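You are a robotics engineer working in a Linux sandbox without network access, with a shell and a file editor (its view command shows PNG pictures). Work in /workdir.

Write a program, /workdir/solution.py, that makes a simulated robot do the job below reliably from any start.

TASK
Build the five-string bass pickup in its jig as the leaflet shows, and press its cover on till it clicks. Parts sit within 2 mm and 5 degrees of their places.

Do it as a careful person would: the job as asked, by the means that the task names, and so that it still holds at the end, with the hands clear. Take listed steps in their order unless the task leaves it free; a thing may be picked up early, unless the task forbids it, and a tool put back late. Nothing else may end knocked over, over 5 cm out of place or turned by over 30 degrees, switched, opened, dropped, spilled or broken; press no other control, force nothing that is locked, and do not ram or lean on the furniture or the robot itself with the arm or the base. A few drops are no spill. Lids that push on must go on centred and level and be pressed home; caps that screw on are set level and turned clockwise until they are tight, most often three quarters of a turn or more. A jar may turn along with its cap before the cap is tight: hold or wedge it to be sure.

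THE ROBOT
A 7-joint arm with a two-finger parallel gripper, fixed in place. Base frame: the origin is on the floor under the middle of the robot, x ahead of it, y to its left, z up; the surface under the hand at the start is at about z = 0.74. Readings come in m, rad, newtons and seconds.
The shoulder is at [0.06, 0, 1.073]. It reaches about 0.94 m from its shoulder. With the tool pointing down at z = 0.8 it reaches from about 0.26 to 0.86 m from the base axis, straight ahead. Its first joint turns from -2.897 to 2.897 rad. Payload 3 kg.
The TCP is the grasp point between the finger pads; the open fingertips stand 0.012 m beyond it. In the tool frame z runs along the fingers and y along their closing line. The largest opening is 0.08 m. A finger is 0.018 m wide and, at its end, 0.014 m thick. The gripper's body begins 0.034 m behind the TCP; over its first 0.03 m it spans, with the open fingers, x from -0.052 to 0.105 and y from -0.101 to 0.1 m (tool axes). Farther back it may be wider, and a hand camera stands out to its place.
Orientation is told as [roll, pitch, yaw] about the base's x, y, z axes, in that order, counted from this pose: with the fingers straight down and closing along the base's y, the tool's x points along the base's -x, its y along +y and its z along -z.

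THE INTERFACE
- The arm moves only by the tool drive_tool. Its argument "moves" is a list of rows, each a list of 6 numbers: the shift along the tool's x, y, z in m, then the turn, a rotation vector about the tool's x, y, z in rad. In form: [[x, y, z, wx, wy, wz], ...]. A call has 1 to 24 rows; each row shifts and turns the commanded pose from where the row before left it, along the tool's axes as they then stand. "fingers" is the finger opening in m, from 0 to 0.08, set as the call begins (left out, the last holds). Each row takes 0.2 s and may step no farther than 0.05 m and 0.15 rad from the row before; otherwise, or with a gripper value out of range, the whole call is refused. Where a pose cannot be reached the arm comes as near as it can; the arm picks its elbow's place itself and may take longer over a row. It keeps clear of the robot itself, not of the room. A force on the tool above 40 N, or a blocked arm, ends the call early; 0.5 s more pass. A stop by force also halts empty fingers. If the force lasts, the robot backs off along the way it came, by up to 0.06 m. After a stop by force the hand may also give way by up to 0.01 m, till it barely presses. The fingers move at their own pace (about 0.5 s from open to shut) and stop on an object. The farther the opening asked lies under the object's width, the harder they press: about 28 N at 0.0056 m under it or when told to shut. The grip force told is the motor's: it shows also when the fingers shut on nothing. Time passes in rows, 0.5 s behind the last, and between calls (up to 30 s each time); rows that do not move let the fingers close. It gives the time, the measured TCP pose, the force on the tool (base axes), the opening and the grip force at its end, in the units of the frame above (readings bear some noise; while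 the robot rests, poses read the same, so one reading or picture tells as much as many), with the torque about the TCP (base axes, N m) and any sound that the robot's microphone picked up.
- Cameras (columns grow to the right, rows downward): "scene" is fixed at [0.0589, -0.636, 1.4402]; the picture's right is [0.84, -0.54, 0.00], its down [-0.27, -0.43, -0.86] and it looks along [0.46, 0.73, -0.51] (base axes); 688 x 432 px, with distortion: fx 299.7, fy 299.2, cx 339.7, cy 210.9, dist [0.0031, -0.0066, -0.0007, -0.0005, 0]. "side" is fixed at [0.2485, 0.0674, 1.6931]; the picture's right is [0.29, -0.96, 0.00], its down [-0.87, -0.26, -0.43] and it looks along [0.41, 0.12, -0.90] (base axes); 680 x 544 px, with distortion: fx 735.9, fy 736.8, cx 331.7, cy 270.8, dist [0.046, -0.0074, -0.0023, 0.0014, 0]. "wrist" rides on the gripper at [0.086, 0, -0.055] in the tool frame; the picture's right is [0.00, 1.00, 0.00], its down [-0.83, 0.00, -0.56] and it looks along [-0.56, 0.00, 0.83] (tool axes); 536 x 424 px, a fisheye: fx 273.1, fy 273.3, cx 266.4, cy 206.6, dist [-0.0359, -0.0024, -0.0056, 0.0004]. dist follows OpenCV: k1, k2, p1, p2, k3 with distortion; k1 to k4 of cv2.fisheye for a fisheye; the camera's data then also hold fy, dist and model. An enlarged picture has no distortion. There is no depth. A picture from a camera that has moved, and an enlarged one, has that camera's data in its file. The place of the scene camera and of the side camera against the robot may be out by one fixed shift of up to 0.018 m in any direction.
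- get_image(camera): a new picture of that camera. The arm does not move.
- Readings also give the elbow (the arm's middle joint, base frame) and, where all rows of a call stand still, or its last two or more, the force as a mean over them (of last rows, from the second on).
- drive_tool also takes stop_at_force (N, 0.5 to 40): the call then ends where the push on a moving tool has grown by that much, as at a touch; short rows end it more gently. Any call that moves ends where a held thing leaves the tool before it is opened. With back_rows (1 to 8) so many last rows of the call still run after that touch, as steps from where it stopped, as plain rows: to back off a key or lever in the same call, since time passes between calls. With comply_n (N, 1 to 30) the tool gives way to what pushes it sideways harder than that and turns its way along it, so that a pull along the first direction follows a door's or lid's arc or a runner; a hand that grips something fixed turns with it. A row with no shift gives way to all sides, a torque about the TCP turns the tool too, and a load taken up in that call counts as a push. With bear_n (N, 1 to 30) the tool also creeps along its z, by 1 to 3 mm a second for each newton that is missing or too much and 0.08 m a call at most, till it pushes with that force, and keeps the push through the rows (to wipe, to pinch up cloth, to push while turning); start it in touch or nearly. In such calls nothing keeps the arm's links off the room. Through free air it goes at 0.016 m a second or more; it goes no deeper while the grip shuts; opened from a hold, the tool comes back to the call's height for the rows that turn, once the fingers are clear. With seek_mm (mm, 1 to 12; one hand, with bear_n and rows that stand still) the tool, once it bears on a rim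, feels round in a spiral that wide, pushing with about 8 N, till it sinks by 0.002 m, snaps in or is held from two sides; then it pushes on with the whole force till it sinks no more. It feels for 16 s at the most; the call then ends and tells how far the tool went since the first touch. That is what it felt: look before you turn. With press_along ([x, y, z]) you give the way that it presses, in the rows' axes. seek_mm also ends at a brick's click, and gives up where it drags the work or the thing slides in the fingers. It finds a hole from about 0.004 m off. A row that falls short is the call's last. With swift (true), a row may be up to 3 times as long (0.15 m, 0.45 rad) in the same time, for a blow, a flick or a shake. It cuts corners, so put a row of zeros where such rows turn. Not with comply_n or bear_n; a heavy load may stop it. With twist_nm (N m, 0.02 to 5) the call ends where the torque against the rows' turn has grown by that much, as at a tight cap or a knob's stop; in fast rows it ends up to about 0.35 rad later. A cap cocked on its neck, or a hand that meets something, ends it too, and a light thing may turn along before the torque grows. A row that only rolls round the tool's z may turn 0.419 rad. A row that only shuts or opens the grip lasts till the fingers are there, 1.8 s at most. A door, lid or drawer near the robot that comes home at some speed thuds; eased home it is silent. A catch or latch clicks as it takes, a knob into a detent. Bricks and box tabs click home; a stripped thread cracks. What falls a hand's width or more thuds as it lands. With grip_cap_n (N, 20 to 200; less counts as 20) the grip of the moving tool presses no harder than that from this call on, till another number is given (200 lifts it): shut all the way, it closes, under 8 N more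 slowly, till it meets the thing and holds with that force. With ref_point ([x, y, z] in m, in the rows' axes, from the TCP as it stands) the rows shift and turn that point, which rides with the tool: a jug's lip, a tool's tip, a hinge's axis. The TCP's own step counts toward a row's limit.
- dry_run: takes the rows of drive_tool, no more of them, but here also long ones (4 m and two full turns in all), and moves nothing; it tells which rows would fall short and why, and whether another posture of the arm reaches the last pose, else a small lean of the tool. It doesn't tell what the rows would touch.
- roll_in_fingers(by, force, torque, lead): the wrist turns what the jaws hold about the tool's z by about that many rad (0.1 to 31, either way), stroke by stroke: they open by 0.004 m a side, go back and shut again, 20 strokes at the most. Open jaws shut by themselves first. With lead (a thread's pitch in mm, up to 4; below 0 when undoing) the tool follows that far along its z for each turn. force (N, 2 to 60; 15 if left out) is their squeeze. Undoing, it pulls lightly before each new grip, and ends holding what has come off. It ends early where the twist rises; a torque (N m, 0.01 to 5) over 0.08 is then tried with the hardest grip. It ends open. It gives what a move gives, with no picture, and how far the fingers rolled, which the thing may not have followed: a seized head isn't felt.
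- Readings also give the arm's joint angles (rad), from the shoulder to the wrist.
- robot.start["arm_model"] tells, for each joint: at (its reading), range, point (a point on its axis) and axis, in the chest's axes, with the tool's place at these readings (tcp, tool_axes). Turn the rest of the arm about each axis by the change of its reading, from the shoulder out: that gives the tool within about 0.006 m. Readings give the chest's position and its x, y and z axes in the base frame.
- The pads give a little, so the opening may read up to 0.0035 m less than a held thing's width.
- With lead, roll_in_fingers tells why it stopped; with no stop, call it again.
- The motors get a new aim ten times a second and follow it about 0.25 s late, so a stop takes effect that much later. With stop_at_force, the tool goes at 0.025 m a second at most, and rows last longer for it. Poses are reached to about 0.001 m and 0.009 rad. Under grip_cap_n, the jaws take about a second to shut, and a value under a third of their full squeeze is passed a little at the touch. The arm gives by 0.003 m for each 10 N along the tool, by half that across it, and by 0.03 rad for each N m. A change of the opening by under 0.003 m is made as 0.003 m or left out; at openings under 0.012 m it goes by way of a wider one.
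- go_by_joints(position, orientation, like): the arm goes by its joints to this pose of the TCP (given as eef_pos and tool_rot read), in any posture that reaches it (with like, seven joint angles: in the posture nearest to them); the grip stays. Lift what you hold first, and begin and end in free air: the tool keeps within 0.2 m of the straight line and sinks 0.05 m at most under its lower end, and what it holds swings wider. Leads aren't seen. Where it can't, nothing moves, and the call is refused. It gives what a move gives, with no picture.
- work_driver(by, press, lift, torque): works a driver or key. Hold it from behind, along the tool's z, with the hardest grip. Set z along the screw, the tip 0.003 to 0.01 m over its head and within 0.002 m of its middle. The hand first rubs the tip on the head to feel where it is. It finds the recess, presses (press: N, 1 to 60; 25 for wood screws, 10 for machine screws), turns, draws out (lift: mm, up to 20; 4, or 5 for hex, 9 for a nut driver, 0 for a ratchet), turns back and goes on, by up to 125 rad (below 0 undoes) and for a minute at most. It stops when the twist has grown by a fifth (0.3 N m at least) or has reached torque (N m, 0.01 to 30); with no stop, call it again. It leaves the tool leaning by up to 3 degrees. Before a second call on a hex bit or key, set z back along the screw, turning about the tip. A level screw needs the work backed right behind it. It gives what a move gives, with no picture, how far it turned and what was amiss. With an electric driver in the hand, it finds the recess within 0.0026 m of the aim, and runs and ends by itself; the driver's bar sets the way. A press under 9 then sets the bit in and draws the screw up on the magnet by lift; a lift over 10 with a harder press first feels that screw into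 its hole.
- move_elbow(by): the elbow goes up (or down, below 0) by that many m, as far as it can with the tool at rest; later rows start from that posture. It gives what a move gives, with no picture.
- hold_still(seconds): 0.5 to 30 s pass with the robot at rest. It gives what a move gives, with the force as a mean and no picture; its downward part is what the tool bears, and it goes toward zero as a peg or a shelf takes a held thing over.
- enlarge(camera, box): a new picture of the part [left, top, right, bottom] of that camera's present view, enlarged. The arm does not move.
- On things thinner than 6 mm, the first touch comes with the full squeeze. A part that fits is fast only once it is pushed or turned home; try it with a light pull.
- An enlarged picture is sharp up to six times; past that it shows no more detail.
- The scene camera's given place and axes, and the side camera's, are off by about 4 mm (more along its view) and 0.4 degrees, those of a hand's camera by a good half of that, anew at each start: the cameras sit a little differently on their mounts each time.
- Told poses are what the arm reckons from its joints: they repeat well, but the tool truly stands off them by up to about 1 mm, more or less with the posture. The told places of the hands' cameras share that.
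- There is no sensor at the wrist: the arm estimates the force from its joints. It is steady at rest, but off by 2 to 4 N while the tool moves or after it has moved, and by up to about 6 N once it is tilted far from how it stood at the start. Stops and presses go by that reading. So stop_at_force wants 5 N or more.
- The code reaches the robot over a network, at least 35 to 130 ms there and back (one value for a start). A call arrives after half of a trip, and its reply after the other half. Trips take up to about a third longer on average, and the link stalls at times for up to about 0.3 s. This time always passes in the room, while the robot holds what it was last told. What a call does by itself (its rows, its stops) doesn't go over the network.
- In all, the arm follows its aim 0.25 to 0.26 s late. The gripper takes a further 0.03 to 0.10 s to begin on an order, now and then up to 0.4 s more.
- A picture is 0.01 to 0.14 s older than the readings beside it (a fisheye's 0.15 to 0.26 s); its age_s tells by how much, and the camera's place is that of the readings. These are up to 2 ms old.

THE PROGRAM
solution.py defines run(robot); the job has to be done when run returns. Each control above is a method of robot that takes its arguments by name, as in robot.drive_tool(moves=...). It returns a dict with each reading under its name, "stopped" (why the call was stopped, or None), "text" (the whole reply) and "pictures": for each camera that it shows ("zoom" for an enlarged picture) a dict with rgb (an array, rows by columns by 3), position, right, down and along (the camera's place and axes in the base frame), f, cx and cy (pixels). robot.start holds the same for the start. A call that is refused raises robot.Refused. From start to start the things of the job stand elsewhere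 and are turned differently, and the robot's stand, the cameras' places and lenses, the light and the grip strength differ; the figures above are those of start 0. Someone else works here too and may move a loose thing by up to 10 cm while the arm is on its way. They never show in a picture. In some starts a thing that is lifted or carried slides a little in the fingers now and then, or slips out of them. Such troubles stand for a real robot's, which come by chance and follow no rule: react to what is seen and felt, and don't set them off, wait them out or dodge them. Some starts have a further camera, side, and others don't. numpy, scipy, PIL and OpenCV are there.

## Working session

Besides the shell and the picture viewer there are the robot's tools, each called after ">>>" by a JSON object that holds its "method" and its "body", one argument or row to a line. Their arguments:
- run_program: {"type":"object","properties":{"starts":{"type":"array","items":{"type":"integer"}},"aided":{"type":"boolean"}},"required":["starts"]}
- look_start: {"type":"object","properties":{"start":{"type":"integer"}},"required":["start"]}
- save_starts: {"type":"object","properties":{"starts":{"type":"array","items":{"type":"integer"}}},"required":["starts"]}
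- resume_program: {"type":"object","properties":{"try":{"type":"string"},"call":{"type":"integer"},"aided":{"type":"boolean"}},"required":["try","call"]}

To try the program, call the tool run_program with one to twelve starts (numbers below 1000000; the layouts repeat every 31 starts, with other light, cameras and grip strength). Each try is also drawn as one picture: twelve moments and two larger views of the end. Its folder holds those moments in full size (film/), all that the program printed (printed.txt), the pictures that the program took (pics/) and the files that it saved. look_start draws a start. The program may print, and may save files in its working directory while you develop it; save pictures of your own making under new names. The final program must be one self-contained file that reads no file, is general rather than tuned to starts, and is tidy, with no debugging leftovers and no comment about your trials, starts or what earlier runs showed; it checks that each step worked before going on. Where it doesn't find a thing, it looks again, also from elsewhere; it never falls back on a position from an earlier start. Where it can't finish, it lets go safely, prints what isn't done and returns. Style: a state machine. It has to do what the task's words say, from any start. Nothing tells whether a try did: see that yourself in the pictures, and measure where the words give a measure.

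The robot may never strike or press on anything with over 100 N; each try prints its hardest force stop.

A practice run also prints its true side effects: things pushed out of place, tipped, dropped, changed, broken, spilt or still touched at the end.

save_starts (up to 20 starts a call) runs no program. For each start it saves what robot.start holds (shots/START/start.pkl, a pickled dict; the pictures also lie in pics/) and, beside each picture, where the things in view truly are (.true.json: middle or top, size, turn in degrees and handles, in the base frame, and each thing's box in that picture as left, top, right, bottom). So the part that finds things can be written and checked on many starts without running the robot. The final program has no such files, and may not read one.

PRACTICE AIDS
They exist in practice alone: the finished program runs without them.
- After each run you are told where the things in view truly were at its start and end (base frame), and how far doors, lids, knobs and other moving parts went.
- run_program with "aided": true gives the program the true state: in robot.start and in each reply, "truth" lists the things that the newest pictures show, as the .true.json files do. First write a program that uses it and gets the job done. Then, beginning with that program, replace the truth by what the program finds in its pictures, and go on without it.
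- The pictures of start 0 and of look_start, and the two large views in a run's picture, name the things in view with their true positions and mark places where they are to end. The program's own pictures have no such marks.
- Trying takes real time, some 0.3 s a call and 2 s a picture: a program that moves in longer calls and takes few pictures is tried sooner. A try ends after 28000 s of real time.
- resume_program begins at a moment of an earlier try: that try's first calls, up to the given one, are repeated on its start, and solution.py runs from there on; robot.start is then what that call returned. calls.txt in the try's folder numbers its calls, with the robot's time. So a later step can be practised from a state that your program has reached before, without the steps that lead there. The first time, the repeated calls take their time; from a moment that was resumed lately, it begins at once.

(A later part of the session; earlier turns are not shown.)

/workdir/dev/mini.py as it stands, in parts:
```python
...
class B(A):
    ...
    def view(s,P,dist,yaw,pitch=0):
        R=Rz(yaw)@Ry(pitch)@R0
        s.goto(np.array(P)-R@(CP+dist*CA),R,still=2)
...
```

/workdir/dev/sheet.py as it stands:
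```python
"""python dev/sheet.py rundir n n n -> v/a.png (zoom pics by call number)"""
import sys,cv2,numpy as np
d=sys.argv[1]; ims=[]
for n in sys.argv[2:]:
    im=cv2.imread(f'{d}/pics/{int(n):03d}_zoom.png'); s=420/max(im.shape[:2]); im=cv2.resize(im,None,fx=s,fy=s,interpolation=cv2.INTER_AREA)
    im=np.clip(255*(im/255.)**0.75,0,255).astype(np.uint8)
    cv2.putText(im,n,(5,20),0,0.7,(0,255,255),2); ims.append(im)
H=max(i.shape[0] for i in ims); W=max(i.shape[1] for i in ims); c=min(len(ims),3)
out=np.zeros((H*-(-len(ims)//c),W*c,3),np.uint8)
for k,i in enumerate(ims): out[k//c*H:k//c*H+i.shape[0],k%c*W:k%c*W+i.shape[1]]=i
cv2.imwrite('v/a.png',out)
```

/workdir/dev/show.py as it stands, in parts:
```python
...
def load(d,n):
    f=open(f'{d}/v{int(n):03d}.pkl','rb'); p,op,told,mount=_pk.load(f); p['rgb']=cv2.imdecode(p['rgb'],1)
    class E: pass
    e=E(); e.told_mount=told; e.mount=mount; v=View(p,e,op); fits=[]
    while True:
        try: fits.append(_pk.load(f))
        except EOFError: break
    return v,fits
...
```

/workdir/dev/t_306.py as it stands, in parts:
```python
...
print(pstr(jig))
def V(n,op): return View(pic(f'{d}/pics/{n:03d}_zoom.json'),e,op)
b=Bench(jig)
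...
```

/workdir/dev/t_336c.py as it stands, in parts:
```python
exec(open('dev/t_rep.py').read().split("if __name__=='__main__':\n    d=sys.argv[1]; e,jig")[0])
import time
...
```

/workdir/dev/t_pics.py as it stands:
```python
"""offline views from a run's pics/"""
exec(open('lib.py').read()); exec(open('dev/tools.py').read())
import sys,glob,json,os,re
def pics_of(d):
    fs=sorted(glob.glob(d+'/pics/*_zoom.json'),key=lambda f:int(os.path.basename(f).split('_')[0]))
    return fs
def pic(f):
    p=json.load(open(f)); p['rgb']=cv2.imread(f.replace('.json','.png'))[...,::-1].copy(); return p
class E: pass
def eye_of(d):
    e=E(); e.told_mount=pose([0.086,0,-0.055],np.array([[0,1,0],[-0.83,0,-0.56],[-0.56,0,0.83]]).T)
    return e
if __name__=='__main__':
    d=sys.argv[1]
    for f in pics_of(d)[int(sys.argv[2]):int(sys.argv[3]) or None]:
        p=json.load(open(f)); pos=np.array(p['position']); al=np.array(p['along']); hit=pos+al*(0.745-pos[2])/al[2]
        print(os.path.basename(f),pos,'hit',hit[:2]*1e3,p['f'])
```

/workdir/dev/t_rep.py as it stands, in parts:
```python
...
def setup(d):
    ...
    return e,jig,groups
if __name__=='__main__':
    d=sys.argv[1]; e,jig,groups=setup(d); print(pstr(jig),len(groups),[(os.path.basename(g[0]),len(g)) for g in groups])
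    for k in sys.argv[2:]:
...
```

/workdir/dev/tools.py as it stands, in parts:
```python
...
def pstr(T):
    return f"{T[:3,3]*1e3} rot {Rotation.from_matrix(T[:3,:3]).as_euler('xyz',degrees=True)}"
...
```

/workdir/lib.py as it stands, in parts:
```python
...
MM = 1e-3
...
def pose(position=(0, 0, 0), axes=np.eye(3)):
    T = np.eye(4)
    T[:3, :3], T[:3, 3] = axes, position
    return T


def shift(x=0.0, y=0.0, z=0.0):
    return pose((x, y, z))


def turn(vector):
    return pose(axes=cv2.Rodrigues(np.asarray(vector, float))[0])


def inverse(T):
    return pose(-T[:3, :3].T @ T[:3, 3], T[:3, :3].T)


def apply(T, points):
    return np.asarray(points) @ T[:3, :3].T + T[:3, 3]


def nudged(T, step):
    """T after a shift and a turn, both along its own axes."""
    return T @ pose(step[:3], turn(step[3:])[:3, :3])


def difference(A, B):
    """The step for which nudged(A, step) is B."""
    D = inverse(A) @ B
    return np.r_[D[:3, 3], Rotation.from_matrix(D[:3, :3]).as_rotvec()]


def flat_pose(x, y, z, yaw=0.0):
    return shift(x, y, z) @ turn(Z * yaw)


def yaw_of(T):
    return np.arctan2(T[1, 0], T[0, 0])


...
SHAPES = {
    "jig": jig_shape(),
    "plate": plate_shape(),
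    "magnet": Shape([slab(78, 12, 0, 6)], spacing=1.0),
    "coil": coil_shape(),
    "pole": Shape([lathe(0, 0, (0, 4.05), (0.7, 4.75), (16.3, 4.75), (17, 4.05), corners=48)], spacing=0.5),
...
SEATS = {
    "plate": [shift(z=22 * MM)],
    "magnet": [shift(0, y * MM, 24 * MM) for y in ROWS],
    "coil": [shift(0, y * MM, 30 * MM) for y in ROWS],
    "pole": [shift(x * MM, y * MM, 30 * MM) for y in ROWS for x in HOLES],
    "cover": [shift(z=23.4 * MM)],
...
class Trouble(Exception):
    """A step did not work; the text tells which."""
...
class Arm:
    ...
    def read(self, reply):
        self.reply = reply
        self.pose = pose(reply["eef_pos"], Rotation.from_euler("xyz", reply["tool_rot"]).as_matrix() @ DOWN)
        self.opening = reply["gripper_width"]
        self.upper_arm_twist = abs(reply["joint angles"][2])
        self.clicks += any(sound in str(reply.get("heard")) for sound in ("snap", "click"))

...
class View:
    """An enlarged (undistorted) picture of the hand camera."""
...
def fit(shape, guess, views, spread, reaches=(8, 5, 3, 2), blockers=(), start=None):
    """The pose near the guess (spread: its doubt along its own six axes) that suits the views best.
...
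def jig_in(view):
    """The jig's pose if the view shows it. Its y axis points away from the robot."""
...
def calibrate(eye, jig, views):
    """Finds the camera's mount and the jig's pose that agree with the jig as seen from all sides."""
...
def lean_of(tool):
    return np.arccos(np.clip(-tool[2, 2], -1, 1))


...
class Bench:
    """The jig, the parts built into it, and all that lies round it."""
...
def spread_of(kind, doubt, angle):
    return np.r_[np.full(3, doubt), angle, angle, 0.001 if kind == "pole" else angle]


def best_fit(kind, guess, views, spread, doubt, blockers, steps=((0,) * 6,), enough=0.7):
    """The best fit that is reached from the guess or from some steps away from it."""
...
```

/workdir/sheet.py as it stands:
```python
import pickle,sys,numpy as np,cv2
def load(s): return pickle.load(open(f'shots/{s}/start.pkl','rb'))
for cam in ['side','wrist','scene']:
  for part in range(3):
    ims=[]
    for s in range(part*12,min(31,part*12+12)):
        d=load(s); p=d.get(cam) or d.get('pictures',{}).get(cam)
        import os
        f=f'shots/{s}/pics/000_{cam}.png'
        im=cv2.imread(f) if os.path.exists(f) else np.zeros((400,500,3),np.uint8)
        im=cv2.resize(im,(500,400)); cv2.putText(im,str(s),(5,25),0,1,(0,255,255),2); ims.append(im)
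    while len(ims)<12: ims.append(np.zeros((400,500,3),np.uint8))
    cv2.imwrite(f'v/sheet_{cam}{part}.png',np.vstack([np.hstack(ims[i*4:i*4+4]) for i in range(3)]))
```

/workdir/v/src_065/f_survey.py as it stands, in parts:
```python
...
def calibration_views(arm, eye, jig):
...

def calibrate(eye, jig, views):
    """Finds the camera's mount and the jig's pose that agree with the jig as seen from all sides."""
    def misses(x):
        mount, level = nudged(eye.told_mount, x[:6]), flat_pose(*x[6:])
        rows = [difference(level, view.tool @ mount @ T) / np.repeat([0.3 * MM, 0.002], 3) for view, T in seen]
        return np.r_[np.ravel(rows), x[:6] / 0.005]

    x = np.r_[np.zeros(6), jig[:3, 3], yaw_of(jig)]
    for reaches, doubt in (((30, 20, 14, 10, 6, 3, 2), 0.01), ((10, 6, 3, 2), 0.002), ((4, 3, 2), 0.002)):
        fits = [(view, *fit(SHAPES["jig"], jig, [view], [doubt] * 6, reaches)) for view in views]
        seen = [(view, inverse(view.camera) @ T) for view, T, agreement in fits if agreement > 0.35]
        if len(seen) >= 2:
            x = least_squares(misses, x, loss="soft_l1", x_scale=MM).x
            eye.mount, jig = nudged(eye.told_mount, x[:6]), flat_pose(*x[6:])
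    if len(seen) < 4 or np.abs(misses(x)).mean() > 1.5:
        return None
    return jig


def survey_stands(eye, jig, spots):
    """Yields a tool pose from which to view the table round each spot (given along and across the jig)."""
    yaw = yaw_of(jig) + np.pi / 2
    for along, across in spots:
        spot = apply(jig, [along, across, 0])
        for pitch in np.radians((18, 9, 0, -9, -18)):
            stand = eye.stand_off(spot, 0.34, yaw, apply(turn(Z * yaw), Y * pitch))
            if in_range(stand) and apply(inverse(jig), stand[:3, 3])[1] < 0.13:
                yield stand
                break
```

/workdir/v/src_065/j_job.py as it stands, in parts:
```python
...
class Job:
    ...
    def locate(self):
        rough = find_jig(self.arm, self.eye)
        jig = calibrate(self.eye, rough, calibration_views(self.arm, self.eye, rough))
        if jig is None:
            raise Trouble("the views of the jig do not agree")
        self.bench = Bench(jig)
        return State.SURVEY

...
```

View /workdir/runs/065_start338/film.png

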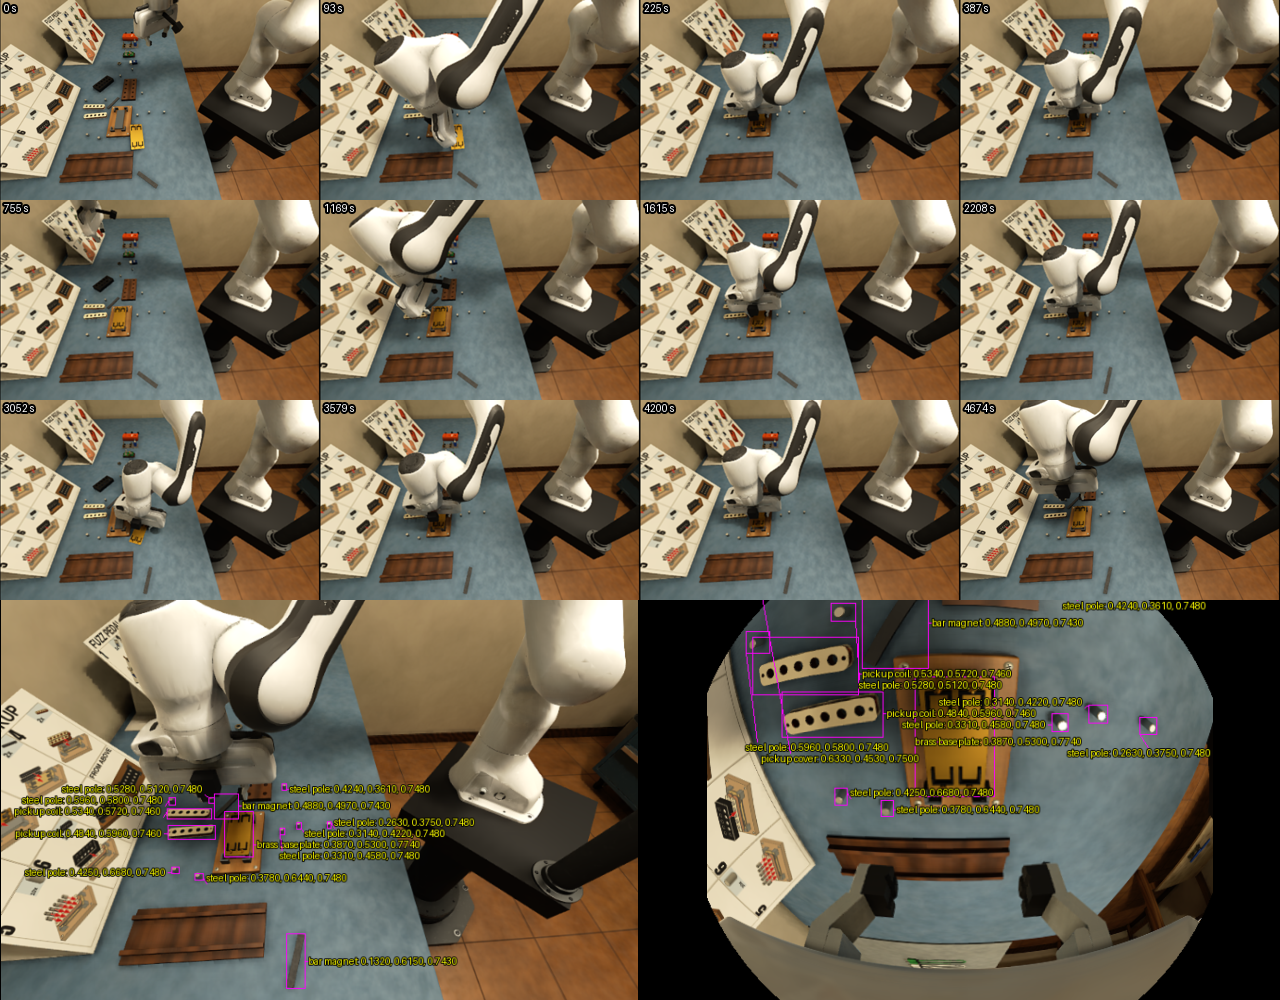

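```bash
cd /workdir && python dev/sheet.py runs/065_start338 122 132 135 180 203 237 271 311 318
```

```text
(no output)
```

View /workdir/v/a.png

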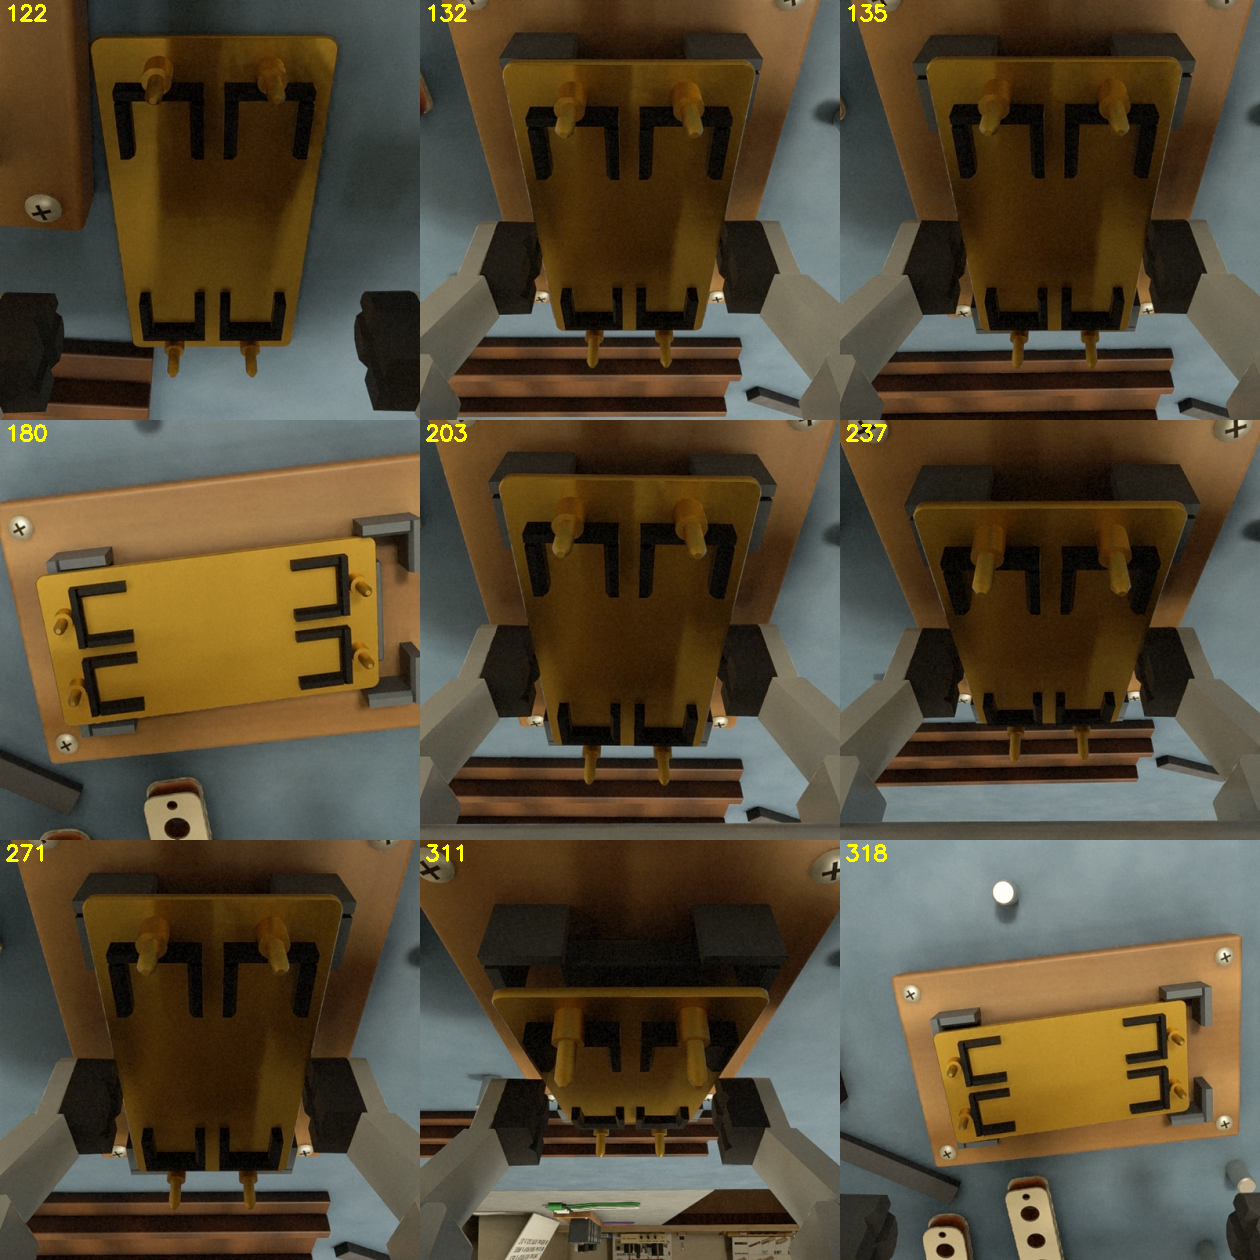

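```bash
cd /workdir && cat src/b_shapes.py src/c_arm.py
```

```text
# ---------------------------------------------------------------- the things of the job
# Each has its origin in the middle of its underside and its length along x.

QUADRANTS = list(itertools.product((1, -1), repeat=2))
ROWS = (11.6, -11.6)
HOLES = (-35.0, -17.5, 0.0, 17.5, 35.0)
PIN_X = 45.6


def bevelled(length, width, z0, z1, radius, bevel):
    levels = ((z0, bevel), (z0 + bevel, 0), (z1 - bevel, 0), (z1, bevel))
    return Solid(*[rectangle(b - length / 2, length / 2 - b, b - width / 2, width / 2 - b, z, radius - b)
                   for z, b in levels])


def jig_shape():
    solids = [bevelled(149.6, 94.6, 0, 14, 2.5, 1.1), bevelled(92, 34, 13, 21.8, 1.2, 0.5)]
    levels = ((14, 0), (27, 0), (28.8, 1.1))
    for a, b in QUADRANTS:
        solids.append(Solid(*[rectangle(a * (53 + c), a * 57, b * 14, b * 30, z) for z, c in levels]))
        solids.append(Solid(*[rectangle(a * 39, a * 53, b * (26 + c), b * 30, z) for z, c in levels]))
    return Shape(solids, [rim(a * 67.1, b * 39.1, 14.6, 4) for a, b in QUADRANTS])


def plate_shape():
    solids = [slab(105, 50.8, 0, 2, 3)]
    for a, y in itertools.product((1, -1), ROWS):
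        solids += [slab(3, 19, 2, 6.4, x=a * 41, y=y),
                   slab(14, 3, 2, 6.4, x=a * 32.5, y=y + 8), slab(14, 3, 2, 6.4, x=a * 32.5, y=y - 8),
                   lathe(a * PIN_X, y, (2, 3), (8, 3)),
                   lathe(a * PIN_X, y, (8, 1.6), (14.3, 1.6), (16, 0.7))]
    return Shape(solids)


def coil_shape():
    solids = [slab(100, 22, 0, 0.8, 7.5), slab(98, 20, 0.8, 11.2, 6.5), slab(100, 22, 11.2, 12, 7.5)]
    holes = [(x, 5.0) for x in HOLES] + [(x, 2.0) for x in (-PIN_X, PIN_X)]
    return Shape(solids, [rim(x, 0, z, r, facing) for x, r in holes for z, facing in ((0, -1), (12, 1))])


@lru_cache(maxsize=None)
def hand_shape(opening):
    """The gripper in the tool frame, for an opening in m."""
    def finger(side, *levels):
        return Solid(*[rectangle(-w, w, side * (gap + inner), side * (gap + outer), z)
                       for z, w, inner, outer in levels])

    gap = opening / MM / 2
    solids = [slab(40, 204, -110, -34)]
    for side in (1, -1):
        solids += [finger(side, (-6, 9, 0, 14.8), (9, 9, 0, 14.8), (12, 6.5, 0, 14.8)),
                   finger(side, (-23, 10, 17, 25), (-6, 9, 8, 15.5)),
                   finger(side, (-34, 10.5, 10.5, 25), (-22, 10, 10.5, 25))]
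    return Shape(solids)


@lru_cache(maxsize=None)
def hand_points(opening):
    """Points all over the hand, with its camera and wrist, for telling how near it comes to things."""
    body = Solid(rectangle(-32, 32, -102, 102, -110), rectangle(-32, 32, -102, 102, -48),
                 rectangle(-22, 22, -101, 101, -34))
    bulk = Shape([body, slab(32, 60, -80, -34, x=-36), slab(76, 36, -80, -38, x=68),
                  lathe(0, 0, (-300, 55), (-110, 55), corners=8)], spacing=7)
    tips = [(x, side * (opening / MM / 2 + y), 12) for x in (-3, 0, 3) for y in (3, 6, 9, 12) for side in (1, -1)]
    return np.vstack([bulk.points, Shape(hand_shape(opening).solids[1:], spacing=2.5).points, np.array(tips) * MM])


SHAPES = {
    "jig": jig_shape(),
    "plate": plate_shape(),
    "magnet": Shape([slab(78, 12, 0, 6)], spacing=1.0),
    "coil": coil_shape(),
    "pole": Shape([lathe(0, 0, (0, 4.05), (0.7, 4.75), (16.3, 4.75), (17, 4.05), corners=48)], spacing=0.5),
    "cover": Shape([slab(104.8, 51, 0, 21, 2.8)], [rim(x, y, 21, 5.33) for x in HOLES for y in ROWS]),
    "tray": Shape([slab(240, 90, 0, 6)] + [slab(247, 8, 6, 15, y=y) for y in (28, -28)], spacing=3),
    "leaflet": Shape([slab(420, 297, -1, 0, y=148.5)], spacing=5),
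    "holder": Shape([slab(150, 70, 0, 12.6)],
                    [rim(x, y, 12.6, 5.4) for x in range(-60, 61, 30) for y in (20, -20)], spacing=2),
}

# The height of each part's sides (mm), and its seats on the jig in the leaflet's order.
SIDES = {"plate": 2, "magnet": 6, "coil": 12, "pole": 17, "cover": 21}
SEATS = {
    "plate": [shift(z=22 * MM)],
    "magnet": [shift(0, y * MM, 24 * MM) for y in ROWS],
    "coil": [shift(0, y * MM, 30 * MM) for y in ROWS],
    "pole": [shift(x * MM, y * MM, 30 * MM) for y in ROWS for x in HOLES],
    "cover": [shift(z=23.4 * MM)],
}


# ---------------------------------------------------------------- the arm

DOWN = np.diag([-1.0, 1.0, -1.0])
SHOULDER = np.array([0.06, 0.0, 1.073])
FINGERTIP = 12 * MM
MID_TWIST = np.pi / 4
GRIP = 28


class Trouble(Exception):
    """A step did not work; the text tells which."""


def tool_pose(position, yaw, lean=(0, 0, 0)):
    """The tool pointing down, turned by yaw and then leant about a level axis."""
    return pose(position, (turn(lean) @ turn(Z * yaw))[:3, :3] @ DOWN)


def to_polar(T):
    """Radius, azimuth, height, wrist twist and lean: values that blend without passing a joint limit."""
    x, y, _ = T[:3, 3] - SHOULDER
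    azimuth = np.arctan2(y, x)
    axes = turn(-Z * azimuth)[:3, :3] @ T[:3, :3] @ DOWN
    lean = unit(np.cross(Z, axes[:, 2])) * np.arccos(np.clip(axes[2, 2], -1, 1))
    twist = wrap(yaw_of(turn(-lean)[:3, :3] @ axes) - MID_TWIST) + MID_TWIST
    return np.array([np.hypot(x, y), azimuth, T[2, 3], twist, lean[0], lean[1]])


def from_polar(values):
    radius, azimuth, height, twist, lean_x, lean_y = values
    local = tool_pose((radius, 0, height), twist, (lean_x, lean_y, 0))
    return shift(*SHOULDER[:2]) @ turn(Z * azimuth) @ local


def spare_reach(T):
    """How much farther the arm could stretch at this pose; below 0 it is out of reach."""
    x, y, z = apply(inverse(T), SHOULDER) + [0, 0, 0.207]
    return 0.7194 - np.hypot(np.hypot(x, y) - 0.088, z)


def in_range(T, spare=10 * MM):
    radius, _, _, twist, _, _ = to_polar(T)
    return spare < spare_reach(T) < 0.46 and radius > 0.27 and abs(twist - MID_TWIST) < 2.6


def line(start, goal, step, angle_step=0.13):
    """Poses from start to goal along a straight line."""
    way = difference(start, goal)
    count = int(max(1, np.ceil(norm(way[:3]) / step - 1e-6), np.ceil(norm(way[3:]) / angle_step)))
    return [nudged(start, way * (i + 1) / count) for i in range(count)]


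def arc(start, goal, step):
    """Poses from start to goal on a way round the robot."""
    a, b = to_polar(start), to_polar(goal)
    for count in itertools.count(1):
        poses = [from_polar(a + (b - a) * i / count) for i in range(count + 1)]
        rows = np.array([difference(p, q) for p, q in zip(poses, poses[1:])])
        if norm(rows[:, :3]).max() <= step and norm(rows[:, 3:]).max() <= 0.14:
            return poses[1:]


class Arm:
    """Drives the tool and keeps the newest readings."""

    def __init__(self, robot):
        self.robot = robot
        self.clicks = 0
        self.read(robot.start)

    def read(self, reply):
        self.reply = reply
        self.pose = pose(reply["eef_pos"], Rotation.from_euler("xyz", reply["tool_rot"]).as_matrix() @ DOWN)
        self.opening = reply["gripper_width"]
        self.upper_arm_twist = abs(reply["joint angles"][2])
        self.clicks += any(sound in str(reply.get("heard")) for sound in ("snap", "click"))

    def follow(self, poses, rest=0, **options):
        """Drives through the poses. Tells whether a touch that was asked for ended the move."""
        poses = [self.pose, *poses]
        poses = [self.pose] + [T for a, b in zip(poses, poses[1:]) for T in line(a, b, 48 * MM, 0.145)]
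        poses += [poses[-1]] * rest
        rows = [difference(a, b).tolist() for a, b in zip(poses, poses[1:])]
        for i in range(0, len(rows), 24):
            self.read(self.robot.drive_tool(moves=rows[i:i + 24], **options))
            reason = self.reply["stopped"]
            if reason and "as much as was asked" in reason:
                return True
            if reason:
                raise Trouble(reason)
            if any(key.startswith("out of reach") for key in self.reply):
                raise Trouble("the arm fell short of its way")
        return False

    def travel(self, goal, rest=3, **options):
        self.follow(arc(self.pose, goal, 45 * MM), rest, **options)

    def slide(self, goal, step=10 * MM, rest=2, **options):
        return self.follow(line(self.pose, goal, step), rest, **options)

    def feel(self, goal, force=6):
        """Moves slowly toward the goal and tells whether something stopped it on the way."""
        return self.slide(goal, 1 * MM, stop_at_force=force) or norm((goal - self.pose)[:3, 3]) > 3 * MM

    def rub(self, path, step, force):
        """Bears down on what the fingertips touch and drives them through the level shifts of the path."""
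        stops = [shift(*offset) @ self.pose for offset in [(0, 0), *path]]
        steps = [T for a, b in zip(stops, stops[1:]) for T in line(a, b, step)]
        self.follow(stops[:1] * 3 + steps, rest=1, bear_n=force, press_along=(-self.pose[2, :3]).tolist())

    def settle(self, goal, tolerance=0.8 * MM):
        for _ in range(3):
            miss = difference(self.pose, goal)
            if norm(miss[:3]) < tolerance and norm(miss[3:]) < 0.012:
                break
            self.slide(goal)

    def rise(self, height, step=10 * MM):
        self.slide(shift(z=height) @ self.pose, step)

    def raise_elbow(self):
        """Leaning poses swing the elbow out to the side, and it does not come back by itself."""
        if self.upper_arm_twist > 0.8:
            self.read(self.robot.move_elbow(by=0.3))

    def unwind(self):
        """Takes the plainest posture for the present pose, which has to be in free air."""
        _, azimuth, _, twist, _, _ = to_polar(self.pose)
        like = [float(angle) for angle in (azimuth, 0, 0, 2.3, 0, 1, -twist)]
        position, orientation = self.reply["eef_pos"], self.reply["tool_rot"]
        self.read(self.robot.go_by_joints(position=position, orientation=orientation, like=like))

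    def fingers(self, opening):
        """Sets the opening. A jolt at the first touch may stop the order, which is then given again."""
        for _ in range(3):
            self.read(self.robot.drive_tool(moves=[[0] * 6] * 3, fingers=float(min(opening, 0.08)), grip_cap_n=GRIP))
            if not self.reply["stopped"]:
                break
```

```bash
cd /workdir && cat > dev/t_338.py <<'EOF'
exec(open('dev/t_rep.py').read().split("if __name__=='__main__':\n    d=sys.argv[1]; e,jig")[0])
d=sys.argv[1]
e,jig,groups=setup(d)
print('jig',pstr(jig),'mount off',difference(e.told_mount,e.mount)*1e3)
import pickle; pickle.dump((e.told_mount,e.mount,jig),open('v/cal_%s.pkl'%d.split('/')[1],'wb'))
for n in map(int,sys.argv[2:]):
    v=View(pic(f'{d}/pics/{n:03d}_zoom.json'),e,0.049)
    best=None
    for h in (10,17):
      for dx in (-3,0,3):
        g=jig@shift(dx*MM,0,(22+h)*MM)
        T,a=best_fit('plate',g,[v],spread_of('plate',1.5*MM,0.04),2.5*MM,[])
        if best is None or a>best[1]: best=T,a
    T,a=best
    J,aj=best_fit('jig',jig,[v],np.repeat([1.5*MM,0.005],3),2.5*MM,[(SHAPES['plate'],T)])
    print(n,'tool in jig',apply(inverse(jig),v.tool[:3,3])*1e3,'lean %.2f'%lean_of(v.tool),'plate',difference(jig@SEATS['plate'][0],T)*1e3,'%.2f'%a,'| jig',difference(jig,J)*1e3,'%.2f'%aj)
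EOF
python dev/t_338.py runs/065_start338 132 135 201 203 209 214 268 271 276 279 409 411 416; grep -h -A12 '"name": "[a-z ]*jig' shots/28/pics/*.true.json | head -30; grep -l . runs/*start{28,59,90,121,152,183,214,245,276,307}/printed.txt 2>/dev/null; sed -n 118,140p runs/065_start338/calls.txt
```

```text
jig [386.85 530.97 740.04] rot [  0.     0.   -44.91] mount off [ 0.3  -0.67 -1.34 -2.97  1.56 -1.79]
132 tool in jig [-0.49 -0.59 50.57] lean 0.01 plate [ 0.23 -0.88 15.98  2.77  5.57  3.23] 0.71 | jig [-0.71 -0.92 -0.1   1.91  1.29 -1.02] 0.45
135 tool in jig [-1.46 -0.64 44.89] lean 0.01 plate [-0.65 -1.   10.16  2.42  0.42 -5.09] 0.67 | jig [ 0.46 -0.91  0.13 -0.61  1.95 -0.6 ] 0.37
201 tool in jig [-1.9  -0.32 46.56] lean 0.01 plate [ -1.42  -0.66  15.93 -10.37   6.71  -6.28] 0.70 | jig [ 0.67 -0.92 -0.21 -1.83  1.53  1.27] 0.43
203 tool in jig [-0.54 -0.52 41.04] lean 0.01 plate [-0.08 -0.81 10.36 -0.44  6.33  1.79] 0.70 | jig [-0.06 -1.11  0.03 -0.6  -0.18  0.75] 0.40
209 tool in jig [-0.94 -0.23 40.93] lean 0.01 plate [ -0.14  -0.49  10.12   0.77 -17.08   9.94] 0.62 | jig [-0.49 -0.93 -0.11  0.94 -1.61 -2.1 ] 0.41
214 tool in jig [-1.24 -0.49 40.28] lean 0.03 plate [ -0.19  -0.75   9.62  10.12 -19.76  -2.84] 0.59 | jig [-0.74 -1.01 -0.2  -3.07 -3.89  1.21] 0.40
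268 tool in jig [-0.49 -0.18 51.52] lean 0.01 plate [-0.09 -0.43 17.07  7.96  8.17  3.5 ] 0.71 | jig [ 0.06 -1.04 -0.18 -2.73 -1.64  1.66] 0.38
271 tool in jig [-0.49 -0.6  44.9 ] lean 0.01 plate [ 0.04 -0.94 10.35  4.32 -6.27  4.02] 0.71 | jig [ 0.03 -1.02 -0.25  1.57 -0.29 -1.41] 0.41
276 tool in jig [-1.31 -0.43 45.05] lean 0.01 plate [ -2.25  -0.71  10.9    2.28 -16.41  -1.29] 0.46 | jig [ 0.39 -0.96 -0.07 -1.31  0.86  2.2 ] 0.36
279 tool in jig [ 0.66  0.12 45.18] lean 0.08 plate [ 0.01 -0.31 10.1   0.98 -3.19  3.2 ] 0.71 | jig [-0.35 -0.96 -0.19 -3.14 -2.32  2.5 ] 0.44
409 tool in jig [-1.71  0.18 46.57] lean 0.01 plate [-0.69 -0.21 15.95 -3.79  9.23  4.73] 0.73 | jig [ 0.25 -0.81 -0.19 -0.16  0.49 -0.76] 0.42
411 tool in jig [-1.79 -0.87 40.67] lean 0.01 plate [-0.84 -1.19  9.95  1.5  11.53  4.56] 0.70 | jig [ 0.07 -1.02 -0.2  -0.51 -2.31 -0.8 ] 0.42
416 tool in jig [-1.05 -0.47 40.75] lean 0.02 plate [-0.04 -0.82 10.08 -0.64 -8.7   3.34] 0.71 | jig [-0.21 -1.07 -0.17  0.17 -0.15 -0.56] 0.40
runs/016_start90/printed.txt
runs/028_start214/printed.txt
runs/034_start245/printed.txt
118 230.1 s drive_tool
119 233.2 s drive_tool
120 234.6 s drive_tool
121 234.6 s enlarge
122 236.6 s drive_tool
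123 236.6 s enlarge
124 238.6 s drive_tool
125 238.7 s enlarge
126 240.8 s drive_tool
127 240.9 s enlarge
128 242.8 s drive_tool
129 242.9 s enlarge
130 244.9 s drive_tool
131 244.9 s enlarge
132 246.9 s drive_tool
133 246.9 s enlarge
134 248.9 s drive_tool
135 248.9 s enlarge
136 250.9 s drive_tool
137 250.9 s enlarge
138 252.9 s drive_tool
139 253.0 s enlarge
140 254.7 s drive_tool
```

```bash
cd /workdir && cat > dev/t_338b.py <<'EOF'
exec(open('dev/t_rep.py').read().split("if __name__=='__main__':\n    d=sys.argv[1]; e,jig")[0])
import pickle
d='runs/065_start338'; e=E(); e.told_mount,e.mount,jig=pickle.load(open('v/cal_065_start338.pkl','rb'))
V=lambda n,o=0.08: View(pic(f'{d}/pics/{n:03d}_zoom.json'),e,o)
for pair in ((180,184),(318,322),(332,336),(346,351),(389,393),(496,501),(523,527),(566,570),(605,609)):
    vs=[V(n) for n in pair]; best=None
    for dx in (-12,-8,-4,0,4,8,12):
      for pit in (-0.06,0.06):
        T,a=best_fit('plate',jig@shift(dx*MM,0,25.5*MM)@turn(Y*pit),vs,spread_of('plate',2*MM,0.05),2.5*MM,[])
        if best is None or a>best[1]: best=T,a
    T,a=best
    Js=[best_fit('jig',jig,[v],np.repeat([1.5*MM,0.005],3),2.5*MM,[(SHAPES['plate'],T)]) for v in vs]
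    print(pair,'plate',difference(jig@SEATS['plate'][0],T)*1e3,'%.2f'%a,'| jig',[(np.round(difference(jig,J)[:3]*1e3,1).tolist(),round(float(aj),2)) for J,aj in Js])
EOF
python dev/t_338b.py; python - <<'EOF'
import cv2,numpy as np
d='/workdir/runs/065_start338/pics/'
ims=[cv2.imread(d+f'{n:03d}_zoom.png') for n in (318,322,496,501)]
ims=[np.clip(255*(cv2.resize(i,(700,700))/255.)**0.75,0,255).astype(np.uint8) for i in ims]
cv2.imwrite('/workdir/v/a.png',np.vstack([np.hstack(ims[:2]),np.hstack(ims[2:])]))
EOF
```

```text
(180, 184) plate [  0.67  -0.67   3.72 -15.29 -54.45   0.22] 0.45 | jig [([-0.2, 0.2, 0.1], 0.49), ([0.3, -0.8, 1.2], 0.35)]
(318, 322) plate [ -3.54  -0.02   4.93 -21.1  -74.31   3.28] 0.58 | jig [([0.2, 0.2, 0.2], 0.36), ([0.7, -0.4, 2.4], 0.39)]
(332, 336) plate [ -3.58   0.     5.1  -15.2  -72.37   5.42] 0.57 | jig [([0.2, 0.2, 0.3], 0.38), ([0.8, -0.5, 2.3], 0.39)]
(346, 351) plate [ -3.39  -0.09   4.8  -19.27 -70.9    3.31] 0.58 | jig [([0.2, 0.1, -0.1], 0.37), ([0.9, -0.6, 2.1], 0.4)]
(389, 393) plate [ -3.6   -0.16   5.3  -13.99 -71.41   4.15] 0.54 | jig [([0.2, -0.1, 0.5], 0.48), ([1.3, -0.5, 1.9], 0.37)]
(496, 501) plate [ -0.1   -0.18   3.72  -6.66 -75.05   2.29] 0.57 | jig [([-0.6, 0.1, 0.3], 0.38), ([-0.4, -0.9, 1.1], 0.38)]
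(523, 527) plate [ -0.26  -0.25   3.99  -8.44 -77.73   1.45] 0.55 | jig [([-0.7, 0.2, -0.0], 0.38), ([-0.5, -0.9, 1.2], 0.37)]
(566, 570) plate [ -0.33  -0.14   4.1   -4.3  -76.21   2.73] 0.51 | jig [([-0.4, 0.3, 0.4], 0.47), ([-0.3, -1.1, 0.3], 0.33)]
(605, 609) plate [  0.28  -0.27   4.98 -19.67 -72.82  -0.67] 0.56 | jig [([-0.3, 0.0, 0.6], 0.38), ([0.2, -0.7, 1.8], 0.41)]
```

View /workdir/v/a.png

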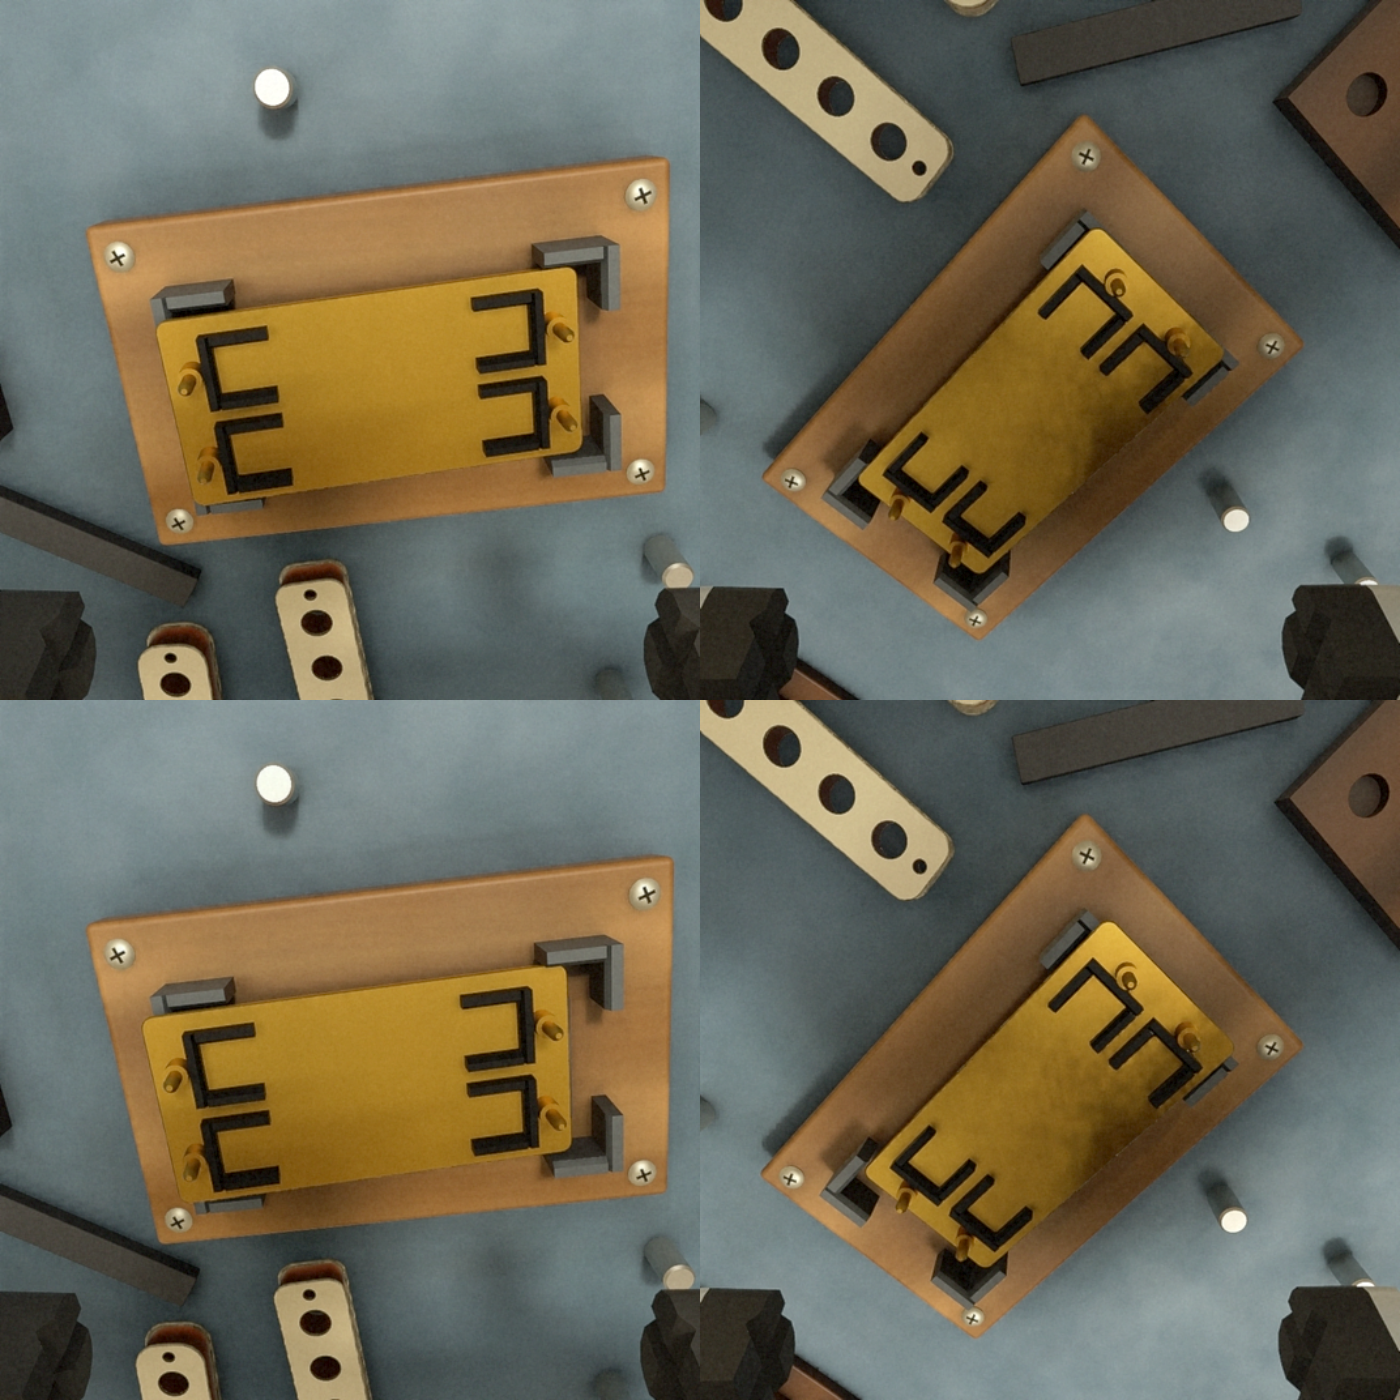

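```bash
cd /workdir && cat > dev/t_338c.py <<'EOF'
exec(open('dev/t_rep.py').read().split("if __name__=='__main__':\n    d=sys.argv[1]; e,jig")[0])
def calset(d):
    fs=pics_of(d)
    e=E(); e.told_mount=pose([0.086,0,-0.055],np.array([[0,1,0],[-0.8267,0,-0.5626],[-0.5626,0,0.8267]]).T); e.mount=e.told_mount
    foc=[json.load(open(f))['f'] for f in fs[:40]]
    i=0
    while abs(foc[i+1]-foc[0])<1: i+=1
    j=i+1
    while not (abs(foc[j]-foc[j+1])<0.2 and abs(foc[j]-foc[j+2])<0.2): j+=1
    return e,View(pic(fs[i]),e,0.08),[View(pic(f),e,0.08) for f in fs[i+1:j]]
if __name__=='__main__':
  for d in sys.argv[1:]:
    e,v0,vs=calset(d); rough=jig_in(v0); print(d,'rough',pstr(rough),len(vs))
    for dx in (0,-4,-8,4,8):
        e.mount=e.told_mount
        jig=calibrate(e,rough@shift(dx*MM),vs)
        if jig is None: print(dx,None); continue
        print(dx,pstr(jig),np.round(difference(e.told_mount,e.mount)*1e3,1),[round(float(fit(SHAPES['jig'],jig,[v],[0.002]*6,(4,3,2))[1]),2) for v in vs])
EOF
python dev/t_338c.py runs/065_start338 runs/065_start340 runs/065_start367
```

```text
runs/065_start338 rough [387.97 528.6  739.95] rot [  0.09   0.01 -45.69] 6
0 [386.85 530.97 740.04] rot [  0.     0.   -44.91] [ 0.3 -0.7 -1.3 -3.   1.6 -1.8] [0.37, 0.39, 0.4, 0.4, 0.32, 0.21]
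-4 [381.14 535.5  740.25] rot [  0.     0.   -45.01] [-0.2 -1.4 -2.3 -2.   3.7  0. ] [0.76, 0.76, 0.74, 0.79, 0.78, 0.75]
-8 [381.14 535.5  740.25] rot [  0.     0.   -45.01] [-0.3 -1.4 -2.3 -2.   3.7  0. ] [0.76, 0.76, 0.74, 0.78, 0.78, 0.75]
4 None
8 None
runs/065_start340 rough [191.38 596.18 743.  ] rot [ 0.17  0.   -0.14] 6
0 [190.03 597.9  740.38] rot [0. 0. 0.] [ 1.3 -0.5  2.1 -0.   0.4 -1.4] [0.79, 0.75, 0.77, 0.8, 0.74, 0.75]
-4 [190.03 597.9  740.38] rot [0. 0. 0.] [ 1.3 -0.5  2.1 -0.   0.4 -1.4] [0.79, 0.75, 0.77, 0.8, 0.74, 0.75]
-8 [190.03 597.91 740.37] rot [ 0.    0.   -0.01] [ 1.3 -0.5  2.1 -0.2  0.5 -1.1] [0.79, 0.75, 0.77, 0.8, 0.74, 0.75]
4 [190.03 597.91 740.37] rot [0. 0. 0.] [ 1.3 -0.5  2.1 -0.   0.4 -1.4] [0.79, 0.75, 0.77, 0.8, 0.74, 0.75]
8 None
runs/065_start367 rough [450.93 466.09 741.37] rot [  0.35  -0.09 -44.54] 6
0 [451.12 465.45 740.04] rot [  0.    0.  -44.9] [-0.3 -1.  -0.6 -0.8  0.9  3. ] [0.69, 0.69, 0.7, 0.73, 0.68, 0.65]
-4 [451.12 465.45 740.03] rot [  0.    0.  -44.9] [-0.3 -1.  -0.6 -0.8  0.9  3.1] [0.69, 0.69, 0.7, 0.73, 0.68, 0.65]
-8 [450.33 466.6  741.75] rot [  0.     0.   -45.72] [-0.3  1.3 -1.9  2.5 -2.5 15.9] [0.38, 0.37, 0.46, 0.73, 0.68, 0.47]
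4 [451.12 465.45 740.03] rot [  0.     0.   -44.89] [-0.3 -1.  -0.6 -0.7  0.9  3. ] [0.69, 0.69, 0.7, 0.73, 0.67, 0.65]
8 [451.12 465.45 740.02] rot [  0.     0.   -44.88] [-0.3 -1.1 -0.6 -1.2  1.1  2.9] [0.69, 0.68, 0.7, 0.73, 0.67, 0.65]
```

```bash
cd /workdir && python - <<'EOF'
p='src/f_survey.py'; s=open(p).read()
old=s[s.index('def calibrate(eye, jig, views):'):s.index('def survey_stands')]
new='''def fit_mount_and_jig(eye, jig, views):
    """The camera's mount and the jig's pose, near this one, that suit the views; first comes their agreement."""
    def misses(x):
        mount, level = nudged(eye.told_mount, x[:6]), flat_pose(*x[6:])
        rows = [difference(level, view.tool @ mount @ T) / np.repeat([0.3 * MM, 0.002], 3) for view, T in seen]
        return np.r_[np.ravel(rows), x[:6] / 0.005]

    eye.mount, x = eye.told_mount, np.r_[np.zeros(6), jig[:3, 3], yaw_of(jig)]
    for reaches, doubt in (((30, 20, 14, 10, 6, 3, 2), 0.01), ((10, 6, 3, 2), 0.002), ((4, 3, 2), 0.002)):
        fits = [(view, *fit(SHAPES["jig"], jig, [view], [doubt] * 6, reaches)) for view in views]
        seen = [(view, inverse(view.camera) @ T) for view, T, agreement in fits if agreement > 0.35]
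        if len(seen) >= 2:
            x = least_squares(misses, x, loss="soft_l1", x_scale=MM).x
            eye.mount, jig = nudged(eye.told_mount, x[:6]), flat_pose(*x[6:])
    is_sound = len(seen) >= 4 and np.abs(misses(x)).mean() < 1.5
    return is_sound * np.mean([agreement for _, _, agreement in fits]), eye.mount, jig


def calibrate(eye, rough, views):
    """Sets the camera's mount and gives the jig's pose, from views of the jig from all sides.

    The jig's many parallel edges can hold a fit in a wrong place, so it is begun from several."""
    starts = ((0, 0), (-6, 0), (6, 0), (0, -5), (0, 5), (-12, 0), (12, 0), (0, -10), (0, 10))
    fits = [fit_mount_and_jig(eye, rough @ shift(x * MM, y * MM), views) for x, y in starts]
    agreement, mount, jig = max(fits, key=lambda found: found[0])
    if agreement < 0.45:
        eye.mount = eye.told_mount
        raise Trouble("the views of the jig do not agree")
    eye.mount = mount
    return jig


'''
s=s.replace(old,new); open(p,'w').write(s)
p='src/j_job.py'; s=open(p).read()
old='''        jig = calibrate(self.eye, rough, calibration_views(self.arm, self.eye, rough))
        if jig is None:
            raise Trouble("the views of the jig do not agree")
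        self.bench = Bench(jig)
'''
assert old in s
s=s.replace(old,'''        self.bench = Bench(calibrate(self.eye, rough, calibration_views(self.arm, self.eye, rough)))
''')
open(p,'w').write(s)
EOF
python build.py; awk 'length>120' src/*.py
cat > dev/t_cal.py <<'EOF'
exec(open('dev/t_338c.py').read().split("if __name__=='__main__':\n  for")[0])
import time
for d in sys.argv[1:]:
    try:
        e,v0,vs=calset(d); rough=jig_in(v0); t0=time.time()
        jig=calibrate(e,rough,vs)
        a=[float(fit(SHAPES['jig'],jig,[v],[0.002]*6,(4,3,2))[1]) for v in vs]
        print(d[5:],len(vs),'rough off',np.round(difference(jig,rough)[[0,1,2,5]]*1e3,1),'agree %.2f min %.2f'%(np.mean(a),min(a)),'%.0fs'%(time.time()-t0),flush=True)
    except Exception as x: print(d,'ERR',repr(x)[:60])
EOF
export OMP_NUM_THREADS=1 OPENBLAS_NUM_THREADS=1; timeout 150 python dev/t_cal.py runs/065_start338 runs/064_* runs/063_* runs/056_* > v/n1.txt 2>&1 & timeout 150 python dev/t_cal.py runs/065_start3[456]* runs/062_* runs/055_* > v/n2.txt 2>&1; wait; cat v/n1.txt v/n2.txt
```

```text
065_start338 6 rough off [  9.7  -0.   -0.3 -11.9] agree 0.76 min 0.74 35s
064_start327 6 rough off [ 0.1 -1.7  5.2 -2.7] agree 0.78 min 0.76 19s
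064_start328 6 rough off [0.1 1.7 1.  2.9] agree 0.79 min 0.77 15s
064_start330 6 rough off [ 2.2 -1.1  0.2  0.4] agree 0.68 min 0.65 24s
064_start332 6 rough off [ 2.2 -1.1 -0.4 -2.1] agree 0.78 min 0.76 20s
064_start334 6 rough off [-0.8 -0.3 -2.8  4.4] agree 0.74 min 0.72 12s
064_start336 6 rough off [ 1.3 -2.1  3.8 -2.3] agree 0.76 min 0.73 18s
065_start340 6 rough off [ 1.4 -1.7  2.6 -2.5] agree 0.77 min 0.74 35s
065_start341 6 rough off [ 1.7 -0.6 -0.4  0.6] agree 0.74 min 0.71 18s
065_start357 6 rough off [ 1.2 -2.8  2.6  1.6] agree 0.73 min 0.70 18s
065_start361 6 rough off [-0.1 -1.7 -0.2 -1.1] agree 0.72 min 0.68 25s
065_start367 6 rough off [-0.6  0.3  1.3  6.1] agree 0.69 min 0.65 17s
062_start311 6 rough off [-1.8 -1.3  0.7 -0.7] agree 0.78 min 0.75 12s
062_start312 6 rough off [ 2.3 -1.8 -1.9  4.5] agree 0.72 min 0.70 13s
```

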